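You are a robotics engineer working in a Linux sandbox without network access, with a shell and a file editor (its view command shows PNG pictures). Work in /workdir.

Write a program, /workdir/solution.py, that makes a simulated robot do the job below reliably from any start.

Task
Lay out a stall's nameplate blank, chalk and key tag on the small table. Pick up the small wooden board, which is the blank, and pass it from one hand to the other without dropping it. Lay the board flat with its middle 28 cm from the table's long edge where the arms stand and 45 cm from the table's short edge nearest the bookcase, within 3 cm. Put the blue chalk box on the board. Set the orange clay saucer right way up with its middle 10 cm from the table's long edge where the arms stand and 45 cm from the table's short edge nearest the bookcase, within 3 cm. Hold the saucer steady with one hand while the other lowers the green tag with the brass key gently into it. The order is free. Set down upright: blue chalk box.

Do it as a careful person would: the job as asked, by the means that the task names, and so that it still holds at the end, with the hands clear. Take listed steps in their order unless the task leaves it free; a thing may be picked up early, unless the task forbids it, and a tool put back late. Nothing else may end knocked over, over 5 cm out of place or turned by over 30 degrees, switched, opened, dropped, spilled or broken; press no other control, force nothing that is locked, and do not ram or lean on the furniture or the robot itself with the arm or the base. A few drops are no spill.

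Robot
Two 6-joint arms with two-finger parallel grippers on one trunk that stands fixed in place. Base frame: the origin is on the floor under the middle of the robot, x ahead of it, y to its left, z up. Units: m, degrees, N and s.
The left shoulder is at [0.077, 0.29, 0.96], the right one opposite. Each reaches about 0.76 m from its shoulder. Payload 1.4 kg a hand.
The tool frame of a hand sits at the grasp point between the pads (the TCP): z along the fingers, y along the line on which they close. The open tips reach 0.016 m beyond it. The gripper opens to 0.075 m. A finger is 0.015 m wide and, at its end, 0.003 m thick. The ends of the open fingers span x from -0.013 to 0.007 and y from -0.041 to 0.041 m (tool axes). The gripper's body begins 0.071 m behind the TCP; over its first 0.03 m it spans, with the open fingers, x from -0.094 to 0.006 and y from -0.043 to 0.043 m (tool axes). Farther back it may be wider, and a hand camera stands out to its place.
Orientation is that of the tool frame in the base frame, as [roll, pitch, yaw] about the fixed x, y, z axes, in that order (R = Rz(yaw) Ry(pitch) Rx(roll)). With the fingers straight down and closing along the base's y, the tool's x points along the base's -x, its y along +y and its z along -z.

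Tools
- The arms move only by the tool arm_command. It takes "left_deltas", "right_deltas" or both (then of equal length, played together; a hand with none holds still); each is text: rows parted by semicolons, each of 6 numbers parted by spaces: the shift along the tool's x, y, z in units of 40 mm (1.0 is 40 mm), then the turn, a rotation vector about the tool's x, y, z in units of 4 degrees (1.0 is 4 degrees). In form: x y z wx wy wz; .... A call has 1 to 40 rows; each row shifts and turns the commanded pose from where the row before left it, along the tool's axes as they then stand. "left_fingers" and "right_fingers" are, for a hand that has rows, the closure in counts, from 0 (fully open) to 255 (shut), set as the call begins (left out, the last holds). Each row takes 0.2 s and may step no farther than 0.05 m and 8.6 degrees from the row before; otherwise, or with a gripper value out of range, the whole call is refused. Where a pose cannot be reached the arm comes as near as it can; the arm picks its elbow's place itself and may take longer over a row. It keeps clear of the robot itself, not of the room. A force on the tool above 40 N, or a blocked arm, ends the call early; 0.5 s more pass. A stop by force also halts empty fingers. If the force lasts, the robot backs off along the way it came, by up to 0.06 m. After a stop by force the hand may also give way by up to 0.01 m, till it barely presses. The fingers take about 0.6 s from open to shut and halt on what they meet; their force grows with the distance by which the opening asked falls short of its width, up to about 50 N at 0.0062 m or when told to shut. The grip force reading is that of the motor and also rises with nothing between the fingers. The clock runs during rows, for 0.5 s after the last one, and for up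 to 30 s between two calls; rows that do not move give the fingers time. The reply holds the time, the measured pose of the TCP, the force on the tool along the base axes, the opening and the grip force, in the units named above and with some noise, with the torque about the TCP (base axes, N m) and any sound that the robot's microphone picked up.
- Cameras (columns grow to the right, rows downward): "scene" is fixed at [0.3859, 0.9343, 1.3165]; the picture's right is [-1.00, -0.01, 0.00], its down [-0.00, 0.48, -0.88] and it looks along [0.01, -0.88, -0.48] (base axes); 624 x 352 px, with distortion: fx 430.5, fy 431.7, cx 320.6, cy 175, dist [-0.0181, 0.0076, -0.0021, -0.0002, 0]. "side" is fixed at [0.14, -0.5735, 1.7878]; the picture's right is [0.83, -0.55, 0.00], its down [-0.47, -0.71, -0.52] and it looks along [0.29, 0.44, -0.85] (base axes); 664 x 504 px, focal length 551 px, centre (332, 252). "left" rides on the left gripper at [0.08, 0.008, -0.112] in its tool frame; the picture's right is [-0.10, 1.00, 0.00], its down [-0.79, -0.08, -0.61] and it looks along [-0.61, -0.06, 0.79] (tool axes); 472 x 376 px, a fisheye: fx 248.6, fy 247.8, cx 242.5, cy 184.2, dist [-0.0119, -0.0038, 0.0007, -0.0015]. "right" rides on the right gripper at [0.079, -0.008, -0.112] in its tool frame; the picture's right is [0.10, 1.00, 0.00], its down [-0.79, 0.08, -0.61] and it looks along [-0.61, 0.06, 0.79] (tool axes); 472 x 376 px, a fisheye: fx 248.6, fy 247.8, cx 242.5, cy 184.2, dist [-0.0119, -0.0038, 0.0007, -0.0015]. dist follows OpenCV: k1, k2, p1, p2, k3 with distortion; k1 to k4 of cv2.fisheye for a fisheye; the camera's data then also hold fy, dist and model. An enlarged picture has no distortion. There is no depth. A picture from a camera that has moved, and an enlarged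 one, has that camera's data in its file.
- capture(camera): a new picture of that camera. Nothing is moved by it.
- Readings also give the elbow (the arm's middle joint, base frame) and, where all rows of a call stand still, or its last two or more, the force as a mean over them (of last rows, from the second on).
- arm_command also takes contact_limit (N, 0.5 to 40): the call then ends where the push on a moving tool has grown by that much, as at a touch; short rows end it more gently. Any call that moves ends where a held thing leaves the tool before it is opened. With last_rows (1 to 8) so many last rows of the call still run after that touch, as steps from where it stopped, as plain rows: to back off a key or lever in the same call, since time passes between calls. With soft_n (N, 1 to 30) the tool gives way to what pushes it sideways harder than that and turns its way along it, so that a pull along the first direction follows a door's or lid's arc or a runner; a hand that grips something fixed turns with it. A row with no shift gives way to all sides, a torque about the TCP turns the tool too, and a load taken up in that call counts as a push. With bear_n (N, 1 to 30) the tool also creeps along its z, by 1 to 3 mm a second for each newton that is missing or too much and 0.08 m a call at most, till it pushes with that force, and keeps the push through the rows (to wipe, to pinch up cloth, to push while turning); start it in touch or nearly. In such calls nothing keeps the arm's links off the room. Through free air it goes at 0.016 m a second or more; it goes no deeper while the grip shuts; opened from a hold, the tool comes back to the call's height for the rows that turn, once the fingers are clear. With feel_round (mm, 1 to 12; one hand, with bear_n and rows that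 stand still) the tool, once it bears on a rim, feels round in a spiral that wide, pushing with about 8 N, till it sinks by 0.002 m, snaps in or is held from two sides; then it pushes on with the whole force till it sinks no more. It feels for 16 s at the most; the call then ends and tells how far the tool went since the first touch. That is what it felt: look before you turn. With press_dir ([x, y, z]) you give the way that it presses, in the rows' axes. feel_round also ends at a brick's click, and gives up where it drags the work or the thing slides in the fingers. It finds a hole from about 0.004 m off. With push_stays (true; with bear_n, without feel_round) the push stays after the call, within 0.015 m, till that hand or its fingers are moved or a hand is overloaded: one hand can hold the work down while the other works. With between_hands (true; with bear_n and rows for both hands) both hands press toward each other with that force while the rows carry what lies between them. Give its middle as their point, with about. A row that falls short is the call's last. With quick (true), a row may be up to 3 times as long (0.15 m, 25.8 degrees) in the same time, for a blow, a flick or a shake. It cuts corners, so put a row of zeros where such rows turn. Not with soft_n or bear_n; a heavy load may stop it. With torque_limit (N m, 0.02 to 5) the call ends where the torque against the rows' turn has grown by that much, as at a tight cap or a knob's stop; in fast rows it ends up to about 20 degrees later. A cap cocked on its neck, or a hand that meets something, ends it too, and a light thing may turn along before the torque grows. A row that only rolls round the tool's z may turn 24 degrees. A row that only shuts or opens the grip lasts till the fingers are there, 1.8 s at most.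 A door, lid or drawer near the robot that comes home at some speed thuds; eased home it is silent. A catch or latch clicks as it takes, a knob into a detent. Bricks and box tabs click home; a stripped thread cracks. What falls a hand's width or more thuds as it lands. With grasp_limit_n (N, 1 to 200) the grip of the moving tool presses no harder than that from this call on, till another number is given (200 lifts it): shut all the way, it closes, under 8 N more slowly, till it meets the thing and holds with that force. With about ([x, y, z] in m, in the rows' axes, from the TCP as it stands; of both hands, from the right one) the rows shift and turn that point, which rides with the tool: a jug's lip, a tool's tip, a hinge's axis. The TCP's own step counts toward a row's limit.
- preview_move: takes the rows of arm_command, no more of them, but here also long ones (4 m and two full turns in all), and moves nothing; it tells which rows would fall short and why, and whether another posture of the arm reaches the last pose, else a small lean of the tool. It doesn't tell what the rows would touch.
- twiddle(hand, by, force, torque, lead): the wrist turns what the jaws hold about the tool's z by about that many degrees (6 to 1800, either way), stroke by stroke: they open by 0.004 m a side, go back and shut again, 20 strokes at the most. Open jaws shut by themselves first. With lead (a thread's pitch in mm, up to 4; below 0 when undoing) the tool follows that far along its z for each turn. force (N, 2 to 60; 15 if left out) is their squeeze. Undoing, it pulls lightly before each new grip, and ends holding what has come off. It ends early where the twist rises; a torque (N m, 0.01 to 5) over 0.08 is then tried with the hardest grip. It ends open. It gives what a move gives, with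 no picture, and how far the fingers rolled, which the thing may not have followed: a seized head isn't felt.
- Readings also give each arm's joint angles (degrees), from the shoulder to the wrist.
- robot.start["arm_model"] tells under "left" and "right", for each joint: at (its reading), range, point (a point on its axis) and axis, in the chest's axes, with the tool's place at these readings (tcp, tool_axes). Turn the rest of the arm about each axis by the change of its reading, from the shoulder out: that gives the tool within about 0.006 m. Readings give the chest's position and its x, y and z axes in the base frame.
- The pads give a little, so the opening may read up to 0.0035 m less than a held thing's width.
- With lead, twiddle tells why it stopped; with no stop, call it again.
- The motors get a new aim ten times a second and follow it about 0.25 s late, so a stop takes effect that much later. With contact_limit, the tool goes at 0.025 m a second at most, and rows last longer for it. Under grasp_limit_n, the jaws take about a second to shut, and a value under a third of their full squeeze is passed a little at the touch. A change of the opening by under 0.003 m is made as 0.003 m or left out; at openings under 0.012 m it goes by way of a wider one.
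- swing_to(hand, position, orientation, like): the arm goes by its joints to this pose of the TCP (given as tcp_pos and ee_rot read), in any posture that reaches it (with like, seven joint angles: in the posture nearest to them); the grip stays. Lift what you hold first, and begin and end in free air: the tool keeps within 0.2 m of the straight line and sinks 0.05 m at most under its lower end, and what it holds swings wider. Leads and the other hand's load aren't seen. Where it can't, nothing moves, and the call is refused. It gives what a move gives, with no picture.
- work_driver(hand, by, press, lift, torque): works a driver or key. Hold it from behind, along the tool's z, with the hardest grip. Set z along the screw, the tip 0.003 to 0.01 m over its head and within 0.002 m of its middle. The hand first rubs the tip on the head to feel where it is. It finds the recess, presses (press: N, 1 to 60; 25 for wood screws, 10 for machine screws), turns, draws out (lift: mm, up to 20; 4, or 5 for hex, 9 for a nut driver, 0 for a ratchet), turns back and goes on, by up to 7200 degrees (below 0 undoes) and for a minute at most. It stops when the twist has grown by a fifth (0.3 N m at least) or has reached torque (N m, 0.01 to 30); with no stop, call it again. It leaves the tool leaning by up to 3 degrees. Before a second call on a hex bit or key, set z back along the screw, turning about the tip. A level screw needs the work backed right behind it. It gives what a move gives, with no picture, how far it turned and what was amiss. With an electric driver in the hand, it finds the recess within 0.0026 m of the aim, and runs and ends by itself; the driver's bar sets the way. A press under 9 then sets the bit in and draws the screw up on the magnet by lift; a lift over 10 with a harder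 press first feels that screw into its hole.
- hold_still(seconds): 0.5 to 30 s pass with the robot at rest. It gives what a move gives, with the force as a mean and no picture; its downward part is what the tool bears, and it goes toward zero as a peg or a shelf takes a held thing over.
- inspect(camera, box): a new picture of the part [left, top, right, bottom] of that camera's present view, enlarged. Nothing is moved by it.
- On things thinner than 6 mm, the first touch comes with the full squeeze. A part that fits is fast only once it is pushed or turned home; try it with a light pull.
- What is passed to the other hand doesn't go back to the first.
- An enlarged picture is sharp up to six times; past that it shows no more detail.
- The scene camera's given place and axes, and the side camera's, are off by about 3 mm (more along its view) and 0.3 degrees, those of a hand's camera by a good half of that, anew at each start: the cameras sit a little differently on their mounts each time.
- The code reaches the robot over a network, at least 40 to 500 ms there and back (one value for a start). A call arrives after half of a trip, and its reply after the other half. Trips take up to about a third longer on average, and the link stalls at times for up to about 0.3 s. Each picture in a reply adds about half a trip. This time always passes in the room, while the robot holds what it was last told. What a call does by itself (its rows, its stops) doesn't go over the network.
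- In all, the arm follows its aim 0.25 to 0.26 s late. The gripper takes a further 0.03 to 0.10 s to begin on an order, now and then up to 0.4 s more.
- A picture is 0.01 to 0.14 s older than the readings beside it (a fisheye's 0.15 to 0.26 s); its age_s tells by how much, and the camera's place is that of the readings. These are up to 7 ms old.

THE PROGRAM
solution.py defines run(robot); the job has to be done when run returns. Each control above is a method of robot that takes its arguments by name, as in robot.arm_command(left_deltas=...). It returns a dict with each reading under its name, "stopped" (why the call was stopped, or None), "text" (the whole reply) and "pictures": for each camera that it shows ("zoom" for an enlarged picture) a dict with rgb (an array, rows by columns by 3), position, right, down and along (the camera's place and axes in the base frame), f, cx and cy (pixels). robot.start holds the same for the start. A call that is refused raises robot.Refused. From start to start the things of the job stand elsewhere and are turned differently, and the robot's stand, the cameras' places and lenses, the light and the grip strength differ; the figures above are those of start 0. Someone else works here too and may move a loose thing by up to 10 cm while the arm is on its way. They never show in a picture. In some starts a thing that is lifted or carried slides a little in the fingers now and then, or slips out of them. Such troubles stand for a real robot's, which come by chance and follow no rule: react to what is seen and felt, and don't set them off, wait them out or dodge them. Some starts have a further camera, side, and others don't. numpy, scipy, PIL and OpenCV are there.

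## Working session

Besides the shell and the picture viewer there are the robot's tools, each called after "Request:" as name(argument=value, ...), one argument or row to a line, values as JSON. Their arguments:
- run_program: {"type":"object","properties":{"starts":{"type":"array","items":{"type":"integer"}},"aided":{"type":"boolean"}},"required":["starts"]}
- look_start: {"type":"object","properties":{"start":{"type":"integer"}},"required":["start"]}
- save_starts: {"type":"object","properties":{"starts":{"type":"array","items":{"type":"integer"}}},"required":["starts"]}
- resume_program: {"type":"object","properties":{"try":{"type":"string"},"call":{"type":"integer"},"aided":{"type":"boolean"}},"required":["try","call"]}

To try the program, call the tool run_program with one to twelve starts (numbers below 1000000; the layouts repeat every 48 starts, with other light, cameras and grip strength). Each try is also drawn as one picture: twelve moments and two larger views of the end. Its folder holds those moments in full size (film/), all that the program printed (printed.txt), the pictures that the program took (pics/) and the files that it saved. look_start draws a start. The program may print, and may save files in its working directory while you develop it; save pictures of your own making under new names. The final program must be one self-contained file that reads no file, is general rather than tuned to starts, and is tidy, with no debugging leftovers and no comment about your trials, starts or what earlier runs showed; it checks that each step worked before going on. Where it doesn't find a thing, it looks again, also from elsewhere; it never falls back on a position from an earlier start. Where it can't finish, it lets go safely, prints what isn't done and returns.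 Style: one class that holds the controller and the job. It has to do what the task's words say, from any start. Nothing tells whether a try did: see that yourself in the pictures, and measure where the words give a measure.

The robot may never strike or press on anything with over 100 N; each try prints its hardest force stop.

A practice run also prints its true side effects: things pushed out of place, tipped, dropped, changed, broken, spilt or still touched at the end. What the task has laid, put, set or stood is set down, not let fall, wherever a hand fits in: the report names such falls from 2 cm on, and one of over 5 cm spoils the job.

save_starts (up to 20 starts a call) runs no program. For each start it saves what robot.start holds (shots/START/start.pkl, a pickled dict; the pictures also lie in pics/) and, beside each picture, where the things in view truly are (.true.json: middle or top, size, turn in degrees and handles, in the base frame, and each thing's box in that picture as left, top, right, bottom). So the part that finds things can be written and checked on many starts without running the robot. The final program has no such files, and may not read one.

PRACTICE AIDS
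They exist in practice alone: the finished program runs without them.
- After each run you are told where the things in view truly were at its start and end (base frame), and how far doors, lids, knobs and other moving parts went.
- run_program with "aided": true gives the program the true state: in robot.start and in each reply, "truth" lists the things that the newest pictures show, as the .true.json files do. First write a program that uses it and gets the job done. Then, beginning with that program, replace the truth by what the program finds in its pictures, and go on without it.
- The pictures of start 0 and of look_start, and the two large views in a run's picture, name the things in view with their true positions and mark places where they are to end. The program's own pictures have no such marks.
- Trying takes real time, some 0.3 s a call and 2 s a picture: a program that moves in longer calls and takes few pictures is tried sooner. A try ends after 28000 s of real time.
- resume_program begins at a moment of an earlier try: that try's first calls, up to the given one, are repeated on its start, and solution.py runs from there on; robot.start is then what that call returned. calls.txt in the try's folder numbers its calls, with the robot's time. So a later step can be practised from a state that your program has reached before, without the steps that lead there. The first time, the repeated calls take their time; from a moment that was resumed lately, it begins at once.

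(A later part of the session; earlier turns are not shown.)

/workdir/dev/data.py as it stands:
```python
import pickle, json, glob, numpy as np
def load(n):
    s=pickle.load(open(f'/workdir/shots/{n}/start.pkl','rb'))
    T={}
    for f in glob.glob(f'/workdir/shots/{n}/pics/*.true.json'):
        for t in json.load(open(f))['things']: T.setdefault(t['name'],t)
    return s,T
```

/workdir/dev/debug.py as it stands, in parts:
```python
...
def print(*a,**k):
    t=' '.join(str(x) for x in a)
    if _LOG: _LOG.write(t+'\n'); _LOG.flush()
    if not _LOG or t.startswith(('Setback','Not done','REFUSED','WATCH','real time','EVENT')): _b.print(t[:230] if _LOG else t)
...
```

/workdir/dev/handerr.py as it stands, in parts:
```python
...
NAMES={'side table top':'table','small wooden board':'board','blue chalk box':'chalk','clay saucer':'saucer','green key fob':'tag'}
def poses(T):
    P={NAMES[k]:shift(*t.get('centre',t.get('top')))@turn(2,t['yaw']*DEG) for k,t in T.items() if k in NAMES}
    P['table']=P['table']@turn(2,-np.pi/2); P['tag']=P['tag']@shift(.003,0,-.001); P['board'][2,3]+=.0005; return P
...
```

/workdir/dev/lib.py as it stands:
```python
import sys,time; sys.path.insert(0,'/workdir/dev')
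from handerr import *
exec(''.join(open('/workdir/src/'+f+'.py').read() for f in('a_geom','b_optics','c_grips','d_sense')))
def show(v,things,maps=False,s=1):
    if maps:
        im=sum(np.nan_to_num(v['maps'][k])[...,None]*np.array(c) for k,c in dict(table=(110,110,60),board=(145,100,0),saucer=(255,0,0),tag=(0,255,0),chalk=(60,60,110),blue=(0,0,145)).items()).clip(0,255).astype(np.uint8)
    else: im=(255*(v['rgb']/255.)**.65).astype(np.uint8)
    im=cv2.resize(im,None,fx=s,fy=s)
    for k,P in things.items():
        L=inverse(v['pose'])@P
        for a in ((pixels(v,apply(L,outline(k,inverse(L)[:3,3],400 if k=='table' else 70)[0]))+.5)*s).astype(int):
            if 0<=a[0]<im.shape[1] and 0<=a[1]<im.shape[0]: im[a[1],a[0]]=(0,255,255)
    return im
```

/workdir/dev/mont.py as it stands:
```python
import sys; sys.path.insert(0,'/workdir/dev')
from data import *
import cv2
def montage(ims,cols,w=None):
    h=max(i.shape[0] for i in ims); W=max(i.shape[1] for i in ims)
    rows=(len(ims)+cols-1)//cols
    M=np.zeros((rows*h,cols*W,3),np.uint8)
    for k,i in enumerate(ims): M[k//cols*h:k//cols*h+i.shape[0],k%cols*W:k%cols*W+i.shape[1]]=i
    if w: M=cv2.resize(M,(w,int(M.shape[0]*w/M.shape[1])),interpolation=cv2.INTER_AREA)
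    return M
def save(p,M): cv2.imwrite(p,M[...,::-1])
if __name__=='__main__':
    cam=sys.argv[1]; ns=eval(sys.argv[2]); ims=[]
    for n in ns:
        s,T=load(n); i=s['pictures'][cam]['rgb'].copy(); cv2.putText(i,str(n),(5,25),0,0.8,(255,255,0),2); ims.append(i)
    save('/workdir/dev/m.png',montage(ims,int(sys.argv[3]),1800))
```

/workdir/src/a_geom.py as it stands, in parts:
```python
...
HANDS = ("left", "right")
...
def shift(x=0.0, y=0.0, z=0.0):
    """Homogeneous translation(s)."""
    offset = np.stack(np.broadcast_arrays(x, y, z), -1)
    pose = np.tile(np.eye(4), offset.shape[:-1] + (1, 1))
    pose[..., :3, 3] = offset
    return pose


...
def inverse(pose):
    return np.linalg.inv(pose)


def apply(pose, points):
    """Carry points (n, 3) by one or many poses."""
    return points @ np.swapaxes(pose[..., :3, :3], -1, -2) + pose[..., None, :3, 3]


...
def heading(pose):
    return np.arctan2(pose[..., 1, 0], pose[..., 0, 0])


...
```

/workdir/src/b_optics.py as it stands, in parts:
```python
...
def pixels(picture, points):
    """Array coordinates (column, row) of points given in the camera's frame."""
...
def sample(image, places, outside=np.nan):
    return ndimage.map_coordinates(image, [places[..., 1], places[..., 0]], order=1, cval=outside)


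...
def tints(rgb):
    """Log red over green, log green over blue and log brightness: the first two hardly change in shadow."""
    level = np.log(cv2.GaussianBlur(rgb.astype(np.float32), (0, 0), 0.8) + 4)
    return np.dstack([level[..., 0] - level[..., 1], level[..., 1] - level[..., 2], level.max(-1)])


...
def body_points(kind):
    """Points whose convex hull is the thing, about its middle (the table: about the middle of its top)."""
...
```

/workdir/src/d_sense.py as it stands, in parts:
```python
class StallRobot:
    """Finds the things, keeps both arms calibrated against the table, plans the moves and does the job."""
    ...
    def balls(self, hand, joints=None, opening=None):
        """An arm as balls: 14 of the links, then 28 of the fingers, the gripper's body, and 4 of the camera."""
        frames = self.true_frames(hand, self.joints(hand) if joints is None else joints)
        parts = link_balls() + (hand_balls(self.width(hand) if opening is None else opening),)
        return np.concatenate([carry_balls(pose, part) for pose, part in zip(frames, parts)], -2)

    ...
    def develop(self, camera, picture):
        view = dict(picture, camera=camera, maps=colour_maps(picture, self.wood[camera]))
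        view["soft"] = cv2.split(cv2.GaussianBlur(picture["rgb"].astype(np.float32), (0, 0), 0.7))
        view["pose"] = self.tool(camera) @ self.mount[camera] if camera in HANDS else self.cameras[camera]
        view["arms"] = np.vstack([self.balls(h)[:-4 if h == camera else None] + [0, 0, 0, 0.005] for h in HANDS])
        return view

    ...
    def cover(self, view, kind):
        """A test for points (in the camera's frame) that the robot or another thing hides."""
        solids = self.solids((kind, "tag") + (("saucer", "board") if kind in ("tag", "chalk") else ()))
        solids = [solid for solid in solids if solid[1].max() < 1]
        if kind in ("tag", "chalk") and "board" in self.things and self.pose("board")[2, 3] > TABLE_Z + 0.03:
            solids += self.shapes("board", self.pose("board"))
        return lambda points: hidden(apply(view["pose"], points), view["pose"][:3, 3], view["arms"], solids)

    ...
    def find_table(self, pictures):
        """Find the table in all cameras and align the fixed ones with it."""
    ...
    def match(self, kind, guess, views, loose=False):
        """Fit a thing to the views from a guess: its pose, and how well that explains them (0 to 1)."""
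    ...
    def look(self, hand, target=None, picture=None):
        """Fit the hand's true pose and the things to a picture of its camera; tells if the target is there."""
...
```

```bash
cd /workdir/runs; for n in 1 5 8; do echo == $n; grep -v "None False" 009_start$n/log.txt | head -32 | cut -c1-175; done
```

```text
== 1
   #2 survey 19s table [571 -53 740] yaw -0 tilt 0 e3; board [ 586 -213  841] yaw -0 tilt 0 e3; mug [ 588 -215  788] yaw 0 tilt 0; saucer [691 143 754] yaw 0 tilt 0 e2; chalk 
[#2 0s] pass_board
   plan 3.25 left skip ((),) (0.9s)
[#3 11s] close_on left board
   #6 look left board True err [ 0.3 -1.7 -0.3 -0.5  0.1 -1.9] w 60.1 [ 594 -206  841] yaw 3 tilt 0 TRUE [0.586, -0.21, 0.84] yaw -180.0 tilt 0
   #8 look left board True err [ 0.8 -2.1 -0.5 -0.5  0.1 -2. ] w 60.1 [ 595 -202  841] yaw 3 tilt 0 TRUE [0.586, -0.21, 0.84] yaw -180.0 tilt 0
   #10 look left board True err [ 1.1 -1.4 -1.  -0.5  0.1 -2. ] w 60.1 [ 594 -205  841] yaw 2 tilt 0 TRUE [0.586, -0.21, 0.84] yaw -180.0 tilt 0
   #12 shut left 0.0108 50.1 [-2.3, 2.7, 2.5] [-60.  81.  63. -54.  64. -90.]
   #14 look left board True err [ 1.8 -1.   0.7 -0.7 -0.1 -1.9] w 10.8 [ 595 -208  874] yaw 1 tilt 1 TRUE [0.586, -0.211, 0.87] yaw 180.0 tilt 1
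   plan 2.79 left skip () (0.7s)
   #16 look left board True err [-8.3  7.4  0.9 -0.2  0.5 -1.9] w 10.8 [573  63 897] yaw -70 tilt 2 TRUE [0.546, 0.066, 0.897] yaw 98.0 tilt 1
[#16 37s] close_on right board
Setback: a pose is out of the right arm's reach
[#17 38s] recover
   #20 survey 7s table [571 -53 740] yaw -0 tilt 0 e3; board [573  63 897] yaw -70 tilt 2 e27; mug [ 588 -215  788] yaw 0 tilt 0 e13; saucer [691 142 754] yaw 0 tilt 0 e2; cha
[#20 38s] pass_board
   plan 3.16 left skip () (0.7s)
   #22 look left board True err [-7.8  3.6  1.6 -0.4  0.3 -1.9] w 10.8 [561 -56 960] yaw -37 tilt 1 TRUE [0.535, -0.069, 0.959] yaw 128.0 tilt 0
[#22 44s] close_on right board
   #25 look right board True err [ 7.  -5.4 -4.1  0.6  2.7 -1.2] w 60.1 [558 -57 960] yaw -37 tilt 0 TRUE [0.535, -0.069, 0.959] yaw 128.0 tilt 0
   #27 look right board True err [ 6.8 -5.1 -5.3  0.5  2.9 -1.1] w 60.1 [554 -58 960] yaw -37 tilt 0 TRUE [0.534, -0.069, 0.959] yaw 128.0 tilt 0
   #30 look right board True err [ 6.4 -4.8 -6.7  0.3  3.  -1.1] w 60.1 [553 -59 961] yaw -37 tilt 1 TRUE [0.534, -0.069, 0.959] yaw 128.0 tilt 0
   #32 shut right 0.0108 49.9 [2.2, -1.8, 0.3] [  6.  37. 123. -72.  63. -90.]
[#32 60s] let_go left
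   #38 survey 6s table [571 -53 740] yaw -0 tilt 0 e3; board [553 -58 954] yaw -37 tilt 2 e23; mug [ 588 -215  788] yaw 0 tilt 0 e13; saucer [690 142 754] yaw -0 tilt 0 e2; ch
[#38 73s] lay_board
   #39 look right board True err [ 5.6 -4.9 -7.5  0.3  3.1 -1.2] w 10.8 [557 -58 953] yaw -40 tilt 3 TRUE [0.533, -0.069, 0.953] yaw 128.0 tilt 2
   #41 look right board True err [ 3.2 -5.5  0.9 -0.1 -0.2 -1.1] w 10.8 [544 -57 802] yaw -135 tilt 16 TRUE [0.53, -0.029, 0.807] yaw 34.0 tilt 13
   #52 survey 8s table [571 -53 740] yaw -0 tilt 0 e3; board [524 -96 746] yaw -113 tilt 0 e5; mug [ 588 -215  788] yaw 0 tilt 0 e13; saucer [692 143 754] yaw 0 tilt 0 e2; cha
[#52 101s] lay_board
real time 202 cpu 22
== 5
   #2 survey 20s table [612  -2 740] yaw 0 tilt 0 e9; board [ 612 -161  841] yaw 0 tilt 0 e7; mug [ 617 -159  788] yaw 0 tilt 0; saucer [607 163 754] yaw -0 tilt 0 e6; chalk [
[#2 0s] pass_board
   plan 3.04 left skip ((),) (0.7s)
[#3 12s] close_on left board
   #6 look left board True err [-2.4  1.6  5.1 -0.6 -0.4  0.9] w 60.0 [ 611 -160  841] yaw 2 tilt 0 TRUE [0.619, -0.16, 0.84] yaw -180.0 tilt 0
   #8 look left board True err [-3.2  1.3  4.6 -0.6 -0.3  0.8] w 60.0 [ 612 -159  841] yaw 3 tilt 0 TRUE [0.619, -0.16, 0.84] yaw -180.0 tilt 0
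   #11 look left board True err [-3.9  0.7  4.8 -0.5 -0.4  0.8] w 60.0 [ 616 -160  841] yaw 3 tilt 0 TRUE [0.619, -0.16, 0.84] yaw -180.0 tilt 0
   #14 settle left over [ 0.3  0.6 -3.4  0.1  0.2  0. ] [3.6, -6.5, -5.5]
   #15 shut left 0.0107 53.6 [-1.5, 1.8, -0.3] [-58.  84.  56. -50.  75. -90.]
   #17 look left board True err [-8.5  1.5  2.6 -0.4 -0.3  1.4] w 10.7 [ 616 -157  870] yaw 3 tilt 1 TRUE [0.62, -0.16, 0.87] yaw -180.0 tilt 1
   plan 2.17 left skip () (0.3s)
   #19 look left board True err [-5.9 -5.7  3.4  0.2 -0.8  0.7] w 10.7 [564 119 898] yaw -76 tilt 1 TRUE [0.559, 0.111, 0.896] yaw 97.0 tilt 1
[#19 46s] close_on right board
   #22 look right board True err [-1.6 -6.  -5.  -0.2  0.5  0.6] w 60.0 [564 118 896] yaw -77 tilt 1 TRUE [0.559, 0.111, 0.896] yaw 97.0 tilt 1
   #24 look right board False err [-1.7 -5.7 -5.1 -0.3  0.6  0.7] w 60.0 [564 119 896] yaw -77 tilt 1 TRUE [0.559, 0.111, 0.896] yaw 97.0 tilt 1
Setback: the board is not where it was
[#24 58s] recover
[#24 58s] let_go right
   #30 survey 7s table [612  -2 740] yaw 0 tilt 0 e9; board [564 119 896] yaw -77 tilt 1 e8; mug [ 617 -159  788] yaw 0 tilt 0 e19; saucer [606 162 754] yaw 0 tilt 0 e7; chalk
[#30 69s] pass_board
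   plan 2.33 left skip () (0.2s)
   #32 look left board True err [-7.1 -3.7  4.  -0.1 -0.8  1.1] w 10.7 [506  65 963] yaw -77 tilt 2 TRUE [0.496, 0.057, 0.961] yaw 94.0 tilt 1
[#32 75s] close_on right board
   #35 look right board True err [-1.2 -6.2 -4.  -0.1  0.8  0.4] w 60.0 [505  62 961] yaw -77 tilt 0 TRUE [0.496, 0.056, 0.961] yaw 94.0 tilt 1
   #37 look right board True err [-1.7 -5.5 -3.9 -0.3  0.7  0.4] w 60.0 [505  60 960] yaw -78 tilt 1 TRUE [0.496, 0.056, 0.961] yaw 94.0 tilt 1
   #39 look right board True err [-2.1 -5.8 -3.5 -0.4  0.7  0.4] w 60.0 [508  64 959] yaw -78 tilt 0 TRUE [0.496, 0.056, 0.961] yaw 94.0 tilt 1
   #41 shut right 0.0107 54.5 [-1.9, -1.6, 1.9] [ 16.  43. 112. -67.  70. -88.]
[#41 95s] let_go left
   #47 survey 8s table [612  -2 740] yaw 0 tilt 0 e9; board [508  64 957] yaw -78 tilt 1 e15; mug [ 617 -159  788] yaw 0 tilt 0 e19; saucer [606 163 754] yaw 0 tilt 0 e7; chal
[#47 105s] lay_board
   #48 look right board False err [-2.5 -5.8 -4.3 -0.5  0.9  0.4] w 10.7 [508  64 956] yaw -78 tilt 1 TRUE [0.495, 0.056, 0.957] yaw 94.0 tilt 1
   #50 look right board False err [ 1.6 -5.5 -3.  -1.2  1.2  0.6] w 10.7 [583  -3 804] yaw 180 tilt 11 TRUE [0.578, 0.017, 0.807] yaw -8.0 tilt 10
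== 8
   #2 survey 21s table [524  43 740] yaw 0 tilt 0 e8; board [ 546 -115  840] yaw -0 tilt 0 e6; mug [ 547 -115  788] yaw -0 tilt 0 e14; saucer [625 230 754] yaw -0 tilt 0 e5; c
[#2 0s] pass_board
   plan 5.00 left skip ((),) (1.0s)
[#3 11s] close_on left board
   #6 look left board True err [ 1.5 11.4  1.7 -1.1  6.5 -0.4] w 60.0 [ 549 -115  840] yaw -0 tilt 0 TRUE [0.542, -0.11, 0.84] yaw -180.0 tilt 0
   #8 look left board True err [ 0.3 10.3  0.9 -1.   6.7 -0.7] w 60.0 [ 550 -116  840] yaw -1 tilt 0 TRUE [0.542, -0.11, 0.84] yaw -180.0 tilt 0
   #10 look left board True err [ 0.6 10.3 -0.2 -0.9  6.8 -0.8] w 60.0 [ 552 -116  840] yaw -1 tilt 0 TRUE [0.542, -0.11, 0.84] yaw -180.0 tilt 0
   #12 shut left 0.0106 43.7 [3.1, -0.4, -0.5] [-21.  87.  48. -47. -54. -84.]
   #14 look left board True err [ 0.  10.  -0.9 -0.9  6.9 -0.9] w 10.6 [ 552 -117  871] yaw -2 tilt 0 TRUE [0.542, -0.11, 0.869] yaw -180.0 tilt 0
   plan 3.55 left skip () (0.4s)
   #16 look left board False err [-3.1  3.5  3.3 -3.5  5.7 -1.2] w 10.6 [499 116 960] yaw 19 tilt 0 TRUE [0.49, 0.12, 0.96] yaw -159.0 tilt 0
[#16 33s] close_on right board
   #19 look right board True err [ 15.7   0.3 -12.3  -1.2   0.3  -2.1] w 60.0 [494 119 956] yaw 20 tilt 1 TRUE [0.49, 0.121, 0.96] yaw -159.0 tilt 0
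   #21 look right board True err [ 15.5   1.8 -12.9  -1.4   0.5  -1.9] w 60.0 [493 120 957] yaw 20 tilt 1 TRUE [0.49, 0.121, 0.96] yaw -159.0 tilt 0
   #23 look right board True err [ 15.6   2.  -13.5  -1.8   0.4  -1.8] w 60.0 [493 121 956] yaw 20 tilt 1 TRUE [0.49, 0.121, 0.96] yaw -159.0 tilt 0
   #24 shut right 0.0106 43.7 [-0.9, 0.2, 0.4] [ 25.  41. 116. -71.  57.  92.]
[#24 48s] let_go left
   #30 survey 5s table [524  43 740] yaw 0 tilt 0 e8; board [493 120 943] yaw 20 tilt 2 e6; mug [ 547 -115  788] yaw -0 tilt 0 e14; saucer [624 227 754] yaw -0 tilt 0 e7; chal
[#30 58s] lay_board
   #31 look right board True err [ 15.1   1.1 -13.8  -1.9   0.5  -1.8] w 10.6 [492 120 941] yaw 21 tilt 2 TRUE [0.488, 0.121, 0.944] yaw -159.0 tilt 2
Setback: found no way to lay the board down
[#31 58s] recover
   #34 survey 5s table [524  43 740] yaw 0 tilt 0 e8; board [492 120 941] yaw 21 tilt 2 e5; mug [ 547 -115  788] yaw -0 tilt 0 e14; saucer [624 227 754] yaw -0 tilt 0 e7; chal
[#34 58s] lay_board
   #35 look right board True err [ 15.1   0.8 -13.6  -2.    0.5  -1.8] w 10.6 [492 120 941] yaw 21 tilt 3 TRUE [0.488, 0.121, 0.944] yaw -159.0 tilt 2
Setback: found no way to lay the board down
[#35 58s] recover
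   #38 survey 6s table [524  43 740] yaw 0 tilt 0 e8; board [492 120 941] yaw 21 tilt 3 e5; mug [ 547 -115  788] yaw -0 tilt 0 e14; saucer [624 228 754] yaw -0 tilt 0 e6; chal
[#38 58s] lay_board
   #39 look right board True err [ 15.1   0.7 -13.4  -2.    0.6  -1.8] w 10.6 [492 119 942] yaw 22 tilt 2 TRUE [0.488, 0.121, 0.944] yaw -159.0 tilt 2
Setback: found no way to lay the board down
[#39 58s] recover
```

```bash
cd /workdir/runs; for n in 10 11 12; do echo == $n; grep -v "None False" 009_start$n/log.txt | grep -B3 Setback | head -14 | cut -c1-175; done; grep -E "survey|^\[.*place" 009_start12/log.txt | tail -12| cut -c1-330;  grep -E "survey|^\[.*(place|park)|plan" 009_start15/log.txt | cut -c1-100; cd ..; python3 - <<'E'
import sys,glob,re; sys.path.insert(0,'/workdir/dev')
from mont import *
ims=[]
for n in (5,8,10,11,12):
    L=open(f'/workdir/runs/009_start{n}/log.txt').read().split('\n'); k=0
    for l in L:
        m=re.match(r'\s+#(\d+) look (\w+) (\w+) False',l)
        if m and m[3]!='None' and k<3: k+=1; i=cv2.imread(f'/workdir/runs/009_start{n}/ov_{int(m[1]):03d}_{m[2]}.jpg')[...,::-1].copy(); cv2.putText(i,f'{n} {m[3]}',(5,20),0,.7,(255,0,255),2); ims.append(i)
save('/workdir/dev/m.png',montage(ims[:9],3))
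E
```

```text
== 10
   plan 0.00 left skip ((),) (0.1s)
[#66 137s] close_on left saucer
   #69 look left saucer False err [-1.1  3.5  0.9 -1.8  2.2  2. ] w 27.7 [644 224 754] yaw 135 tilt 0 TRUE [0.566, 0.219, 0.754] yaw -81.0 tilt 0
Setback: the saucer is not where it was
--
   #111 look left tag True err [-1.7  5.5 -1.6 -0.8  2.4  1.7] w 68.0 [413  92 747] yaw -43 tilt 0 TRUE [0.414, 0.093, 0.748] yaw 142.0 tilt 0
   #114 look left tag True err [-3.8  5.4 -2.3 -0.7  2.5  1.3] w 68.0 [410  95 747] yaw -40 tilt 0 TRUE [0.414, 0.093, 0.748] yaw 142.0 tilt 0
   #116 look left tag False err [-4.   6.3 -2.8 -0.6  2.4  1.3] w 67.8 [410  95 747] yaw -40 tilt 0 TRUE [0.414, 0.093, 0.748] yaw 142.0 tilt 0
Setback: the tag is not where it was
== 11
   plan 0.92 right skip ((),) (0.3s)
[#48 117s] close_on right chalk
   #51 look right chalk False err [ 1.  -2.3  2.3 -0.4 -0.1 -2.9] w 47.7 [ 288 -137  758] yaw 166 tilt 0 TRUE [0.292, -0.202, 0.758] yaw -15.0 tilt 0
Setback: the chalk is not where it was
== 12
   #128 look left tag True err [ 7.2 -2.3  6.4  2.7 -0.4 -0.9] w 67.7 [449 261 747] yaw 69 tilt 0 TRUE [0.448, 0.266, 0.748] yaw -113.0 tilt 0
   #130 look left tag True err [ 5.4 -2.3  4.8  2.8  0.  -1.1] w 67.7 [449 262 747] yaw 67 tilt 0 TRUE [0.448, 0.266, 0.748] yaw -113.0 tilt 0
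   #132 look left tag False err [ 4.7 -1.8  3.5  2.9  0.2 -1. ] w 67.7 [449 262 747] yaw 67 tilt 0 TRUE [0.448, 0.266, 0.748] yaw -113.0 tilt 0
Setback: the tag is not where it was
--
   #153 look left tag True err [ 5.2 -1.3  4.1  2.9  0.1 -0.9] w 67.7 [448 261 747] yaw 67 tilt 0 TRUE [0.448, 0.266, 0.748] yaw -113.0 tilt 0
   #156 look left tag True err [ 3.1 -1.5  2.6  3.   0.5 -1.1] w 67.7 [449 262 747] yaw 67 tilt 0 TRUE [0.448, 0.266, 0.748] yaw -113.0 tilt 0
   #158 look left tag False err [ 4.3 -1.9  3.1  2.9  0.3 -1. ] w 67.7 [449 262 747] yaw 67 tilt 0 TRUE [0.448, 0.266, 0.748] yaw -113.0 tilt 0
Setback: the tag is not where it was
--
   #180 look left tag True err [ 5.8 -2.3  5.3  2.7 -0.1 -0.9] w 67.7 [449 261 747] yaw 69 tilt 0 TRUE [0.448, 0.266, 0.748] yaw -113.0 tilt 0
   #183 look left tag True err [ 4.3 -2.4  3.   2.8  0.3 -1.1] w 67.7 [449 262 747] yaw 68 tilt 0 TRUE [0.448, 0.266, 0.748] yaw -113.0 tilt 0
   #185 look left tag False err [ 4.5 -2.8  3.2  2.8  0.3 -1.1] w 67.7 [449 262 747] yaw 68 tilt 0 TRUE [0.448, 0.266, 0.748] yaw -113.0 tilt 0
Setback: the tag is not where it was
[#94 171s] place_saucer
   #115 survey 8s table [520  -2 740] yaw 0 tilt 0 e2; board [479  -1 746] yaw -102 tilt 0 e1; mug [ 609 -165  788] yaw 0 tilt 0 e13; saucer [311  -3 755] yaw 60 tilt 0 e2; chalk [483  11 772] yaw 79 tilt 0 e3; tag [446 261 747] yaw 68 tilt 0 e6 handle 2
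[#115 205s] place_tag
   #142 survey 8s table [520  -2 740] yaw 0 tilt 0 e2; board [479  -2 746] yaw -102 tilt 0 e1; mug [ 609 -165  788] yaw 0 tilt 0 e13; saucer [314  -3 755] yaw -90 tilt 0 e2; chalk [483  11 772] yaw 79 tilt 0 e4; tag [449 262 747] yaw 67 tilt 0 e4 handle 1
[#142 247s] place_tag
   #168 survey 6s table [520  -2 740] yaw 0 tilt 0 e2; board [479  -2 746] yaw -102 tilt 0 e1; mug [ 609 -165  788] yaw 0 tilt 0 e13; saucer [318  -1 755] yaw -90 tilt 0 e3; chalk [482  10 772] yaw 79 tilt 0 e4; tag [449 262 747] yaw 67 tilt 0 e4 handle 1
[#168 286s] place_tag
   #195 survey 6s table [520  -2 740] yaw 0 tilt 0 e2; board [479  -2 746] yaw -102 tilt 0 e1; mug [ 609 -165  788] yaw 0 tilt 0 e13; saucer [323  -1 755] yaw -90 tilt 0 e2; chalk [482  10 772] yaw 79 tilt 0 e4; tag [449 262 747] yaw 68 tilt 0 e5 handle 1
[#195 327s] place_tag
   #220 survey 7s table [520  -2 740] yaw 0 tilt 0 e2; board [479  -2 746] yaw -102 tilt 0 e1; mug [ 609 -165  788] yaw 0 tilt 0 e13; saucer [328   1 755] yaw -90 tilt 0 e2; chalk [483  11 772] yaw 79 tilt 0 e3; tag [448 263 747] yaw 67 tilt 0 e3 handle 1
[#220 366s] place_tag
   #246 survey 6s table [520  -2 740] yaw 0 tilt 0 e2; board [479  -2 746] yaw -102 tilt 0 e1; mug [ 609 -165  788] yaw 0 tilt 0 e13; saucer [332   3 755] yaw -90 tilt 0 e2; chalk [482  11 772] yaw 79 tilt 0 e4; tag [448 263 747] yaw 67 tilt 0 e4 handle 1
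   #2 survey 23s table [435 366 740] yaw 45 tilt 0 e3; board [625 328 841] yaw 45 tilt 0 e2; mug [62
   plan inf  skip ((),) (0.6s)
   plan 2.04 right skip (('chalk', 'saucer', 'tag'),) (1.5s)
   plan inf  skip (('chalk',),) (0.8s)
   plan inf  skip (('saucer',),) (0.5s)
   plan 3.25 right skip (('tag',),) (0.6s)
[#2 0s] parking tag
   #34 survey 14s table [435 366 740] yaw 45 tilt 0 e3; board [626 328 841] yaw 45 tilt 0 e2; mug [6
   plan 3.32 right skip ((),) (0.6s)
   plan 1.78 right skip () (0.2s)
   #64 survey 10s table [435 366 740] yaw 45 tilt 0 e3; board [558 117 947] yaw 19 tilt 4 e7; mug [6
   #78 survey 11s table [435 366 740] yaw 45 tilt 0 e3; board [407 352 745] yaw 45 tilt 0 e2; mug [6
[#78 160s] place_chalk
   plan 0.12 left skip ((),) (1.7s)
   #101 survey 10s table [435 366 740] yaw 45 tilt 0 e3; board [406 352 745] yaw 46 tilt 0 e3; mug [
[#101 202s] place_saucer
   plan 0.00 left skip ((),) (0.1s)
   #124 survey 9s table [435 366 740] yaw 45 tilt 0 e3; board [406 352 745] yaw 46 tilt 0 e3; mug [6
[#124 248s] place_tag
   plan 0.76 left skip () (2.8s)
   #164 survey 7s table [435 366 740] yaw 45 tilt 0 e3; board [406 352 745] yaw 46 tilt 0 e3; mug [6
```

View /workdir/dev/m.png

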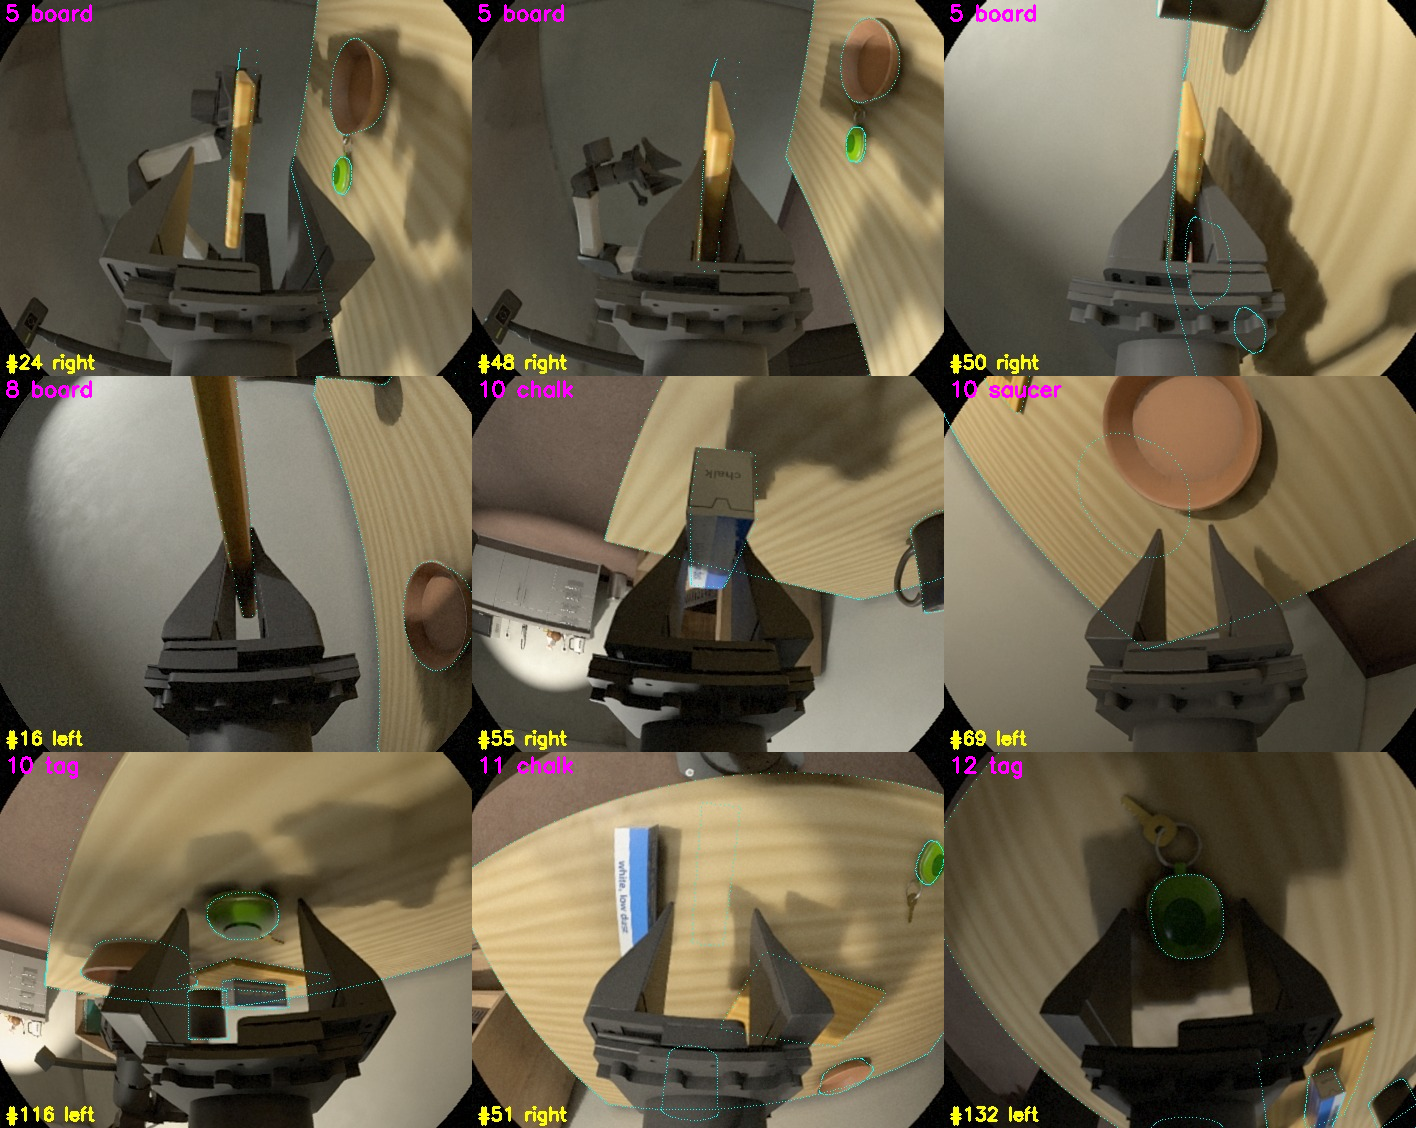

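```bash
cd /workdir/dev; export OMP_NUM_THREADS=1 OPENBLAS_NUM_THREADS=1; cat > replay0.py <<'E'
from lib import *
import glob
out=[]
for d in sorted(glob.glob('/workdir/runs/00[89]_*'))[int(sys.argv[1])::2]:
    S,L=pickle.load(open(d+'/log.pkl','rb'))
    class R: start=S
    b=StallRobot(R); b.find_table(S['pictures']); T={}; n0=int(d.split('start')[1]); P0=poses(load(n0)[1]); b.things['table']=P0['table']; b.things['mug']=shift(z=-.053)@P0['board']; b.handle_ways=np.array([heading(P0['table'])-np.pi/2])
    T=dict(load(n0)[1])
    for n,(k,a,o) in enumerate([('start',{},S)]+L):
        if 'left_tcp_pos' in o: b.reading=o
        for t in o.get('truth') or []: T[t['name']]=t
        for c,p in (o.get('pictures') or {}).items():
            if c=='zoom': continue
            b.things.update(poses(T)); tilt={NAMES[k]:t.get('tilt',0) for k,t in T.items() if k in NAMES}
            for k in tilt:
                if (tilt[k] or 0)>5: del b.things[k]
            if c in HANDS: b.look(c,picture=p); v=b.latest
            elif n%3: continue
            else: v=b.develop(c,p)
            ti=tints(p['rgb'])-b.wood[c]; rs=np.random.default_rng(0)
            for k in list(b.things)+['hand']:
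                if k=='hand':
                    if c not in HANDS: continue
                    pts=apply(inverse(v['pose']),b.balls(c)[26:-6,:3]); ok=np.ones(len(pts),bool)
                else:
                    B=body_points(k); w=rs.dirichlet(np.full(len(B),2/len(B)),40); pts=apply(inverse(v['pose'])@b.things[k],w@B*[.75,.75,.4]); ok=~b.cover(v,k)(pts)
                px=pixels(v,pts); x=np.stack([sample(ti[...,j],px) for j in range(3)],-1); ok&=np.isfinite(x[:,0])&np.isfinite(sample(v['maps']['table'],px))
                if ok.any(): out.append((n0,n,c,k,x[ok],b.wood[c]))
pickle.dump(out,open('/tmp/col%s.pkl'%sys.argv[1],'wb'))
E
(timeout 550 python3 replay0.py 0 &); timeout 550 python3 replay0.py 1; sleep 25; cat > colplot.py <<'E'
from lib import *
D=pickle.load(open('/tmp/col0.pkl','rb'))+pickle.load(open('/tmp/col1.pkl','rb'))
col=dict(table=(150,150,150),hand=(255,0,255),board=(255,200,0),saucer=(255,40,0),tag=(0,255,0),chalk=(60,120,255))
ims=[]
for lo,hi in((-.6,2),(-1.2,-.6),(-1.6,-1.2),(-2,-1.6),(-2.3,-2),(-4,-2.3)):
    im=np.zeros((500,560,3),np.uint8)
    for v in np.arange(-1,1.01,.1): cv2.line(im,(int(280+v*250),0),(int(280+v*250),500),(40,)*3 if abs(v)>.01 else (110,)*3); cv2.line(im,(0,int(220-v*400)),(560,int(220-v*400)),(40,)*3 if abs(v)>.01 else (110,)*3)
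    t='%.1f..%.1f '%(lo,hi)
    for k in col:
        X=np.vstack([d[4] for d in D if d[3]==k]); m=(X[:,2]>lo)&(X[:,2]<=hi); t+=' %s%.0f'%(k[:3],100*m.mean()); X=X[m]; X=X[::max(1,len(X)//2500)]
        for r,y,_ in X:
            a,b=int(280+y*250),int(220-(r-.33*y)*400)
            if 0<=a<560 and 0<=b<500: im[b,a]=col[k]
    cv2.putText(im,t,(4,14),0,.5,(255,255,255)); ims.append(im)
save('/workdir/dev/m.png',montage(ims,3))
W=np.array([d[5] for d in D if d[2] in HANDS]); np.set_printoptions(precision=2); print(np.percentile(W,[0,50,100],axis=0))
E
python3 colplot.py
```

```text
Traceback (most recent call last):
  File "/workdir/dev/colplot.py", line 2, in <module>
    D=pickle.load(open('/tmp/col0.pkl','rb'))+pickle.load(open('/tmp/col1.pkl','rb'))
                  ~~~~^^^^^^^^^^^^^^^^^^^^^^
FileNotFoundError: [Errno 2] No such file or directory: '/tmp/col0.pkl'
```

View /workdir/dev/m.png

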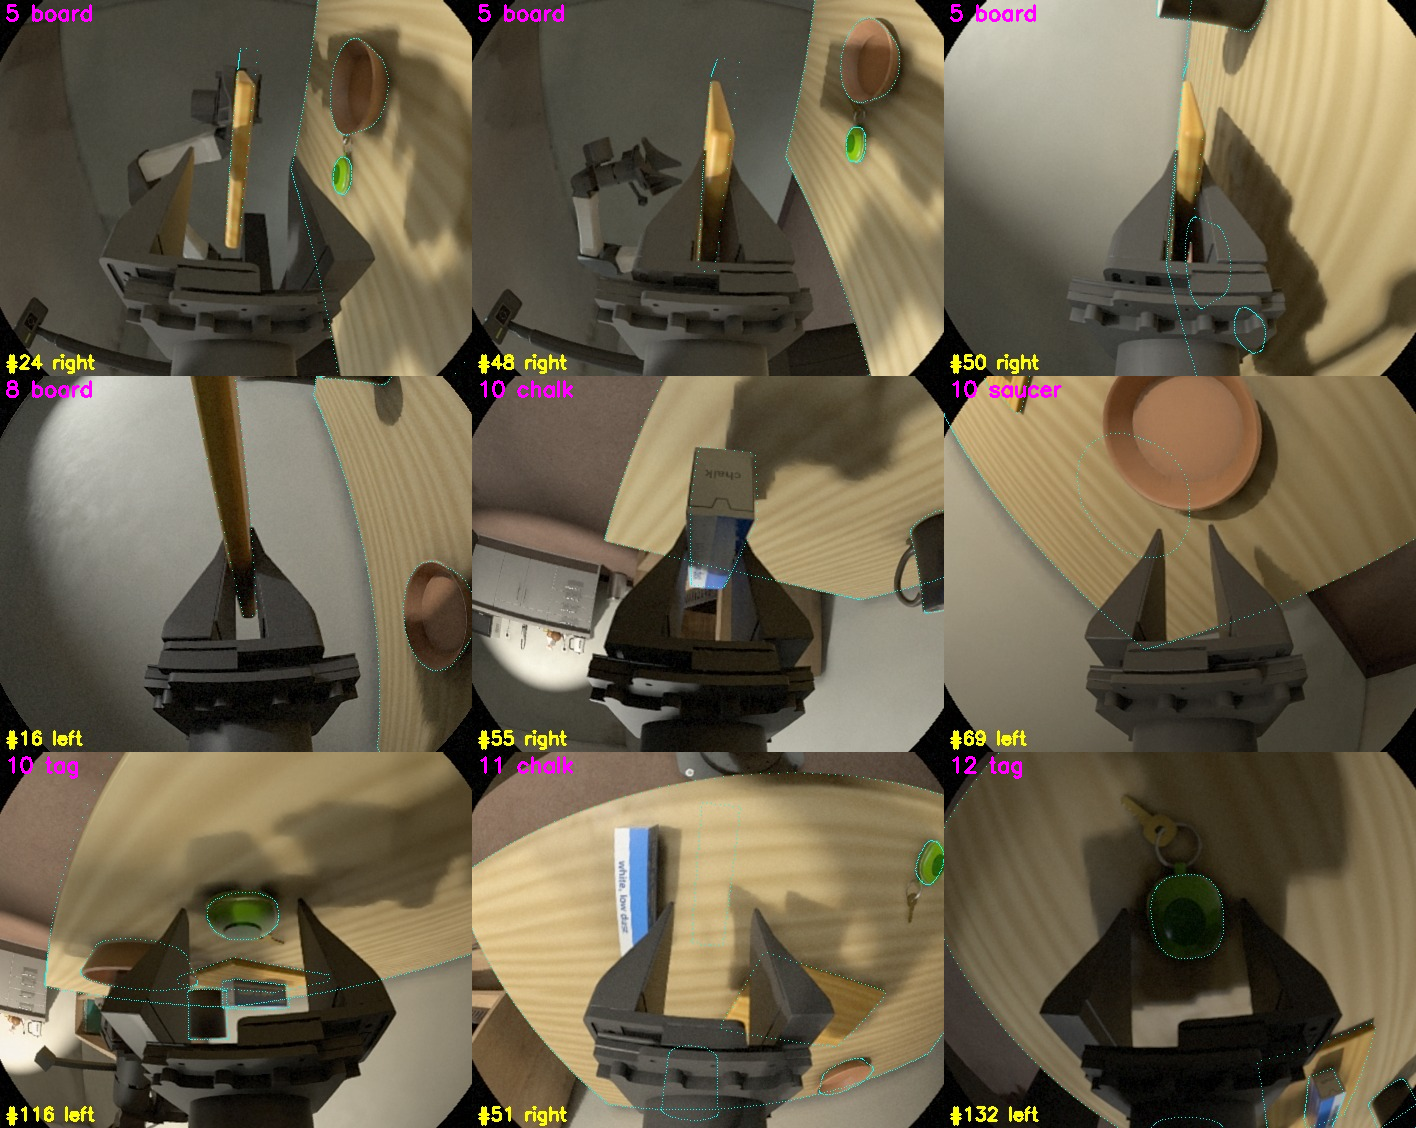

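```bash
cd /workdir/dev; for i in $(seq 40); do [ -f /tmp/col0.pkl ] && break; sleep 3; done; sleep 1; python3 colplot.py
```

```text
[[0.14 0.39 4.69]
 [0.18 0.43 4.85]
 [0.26 0.5  5.23]]
```

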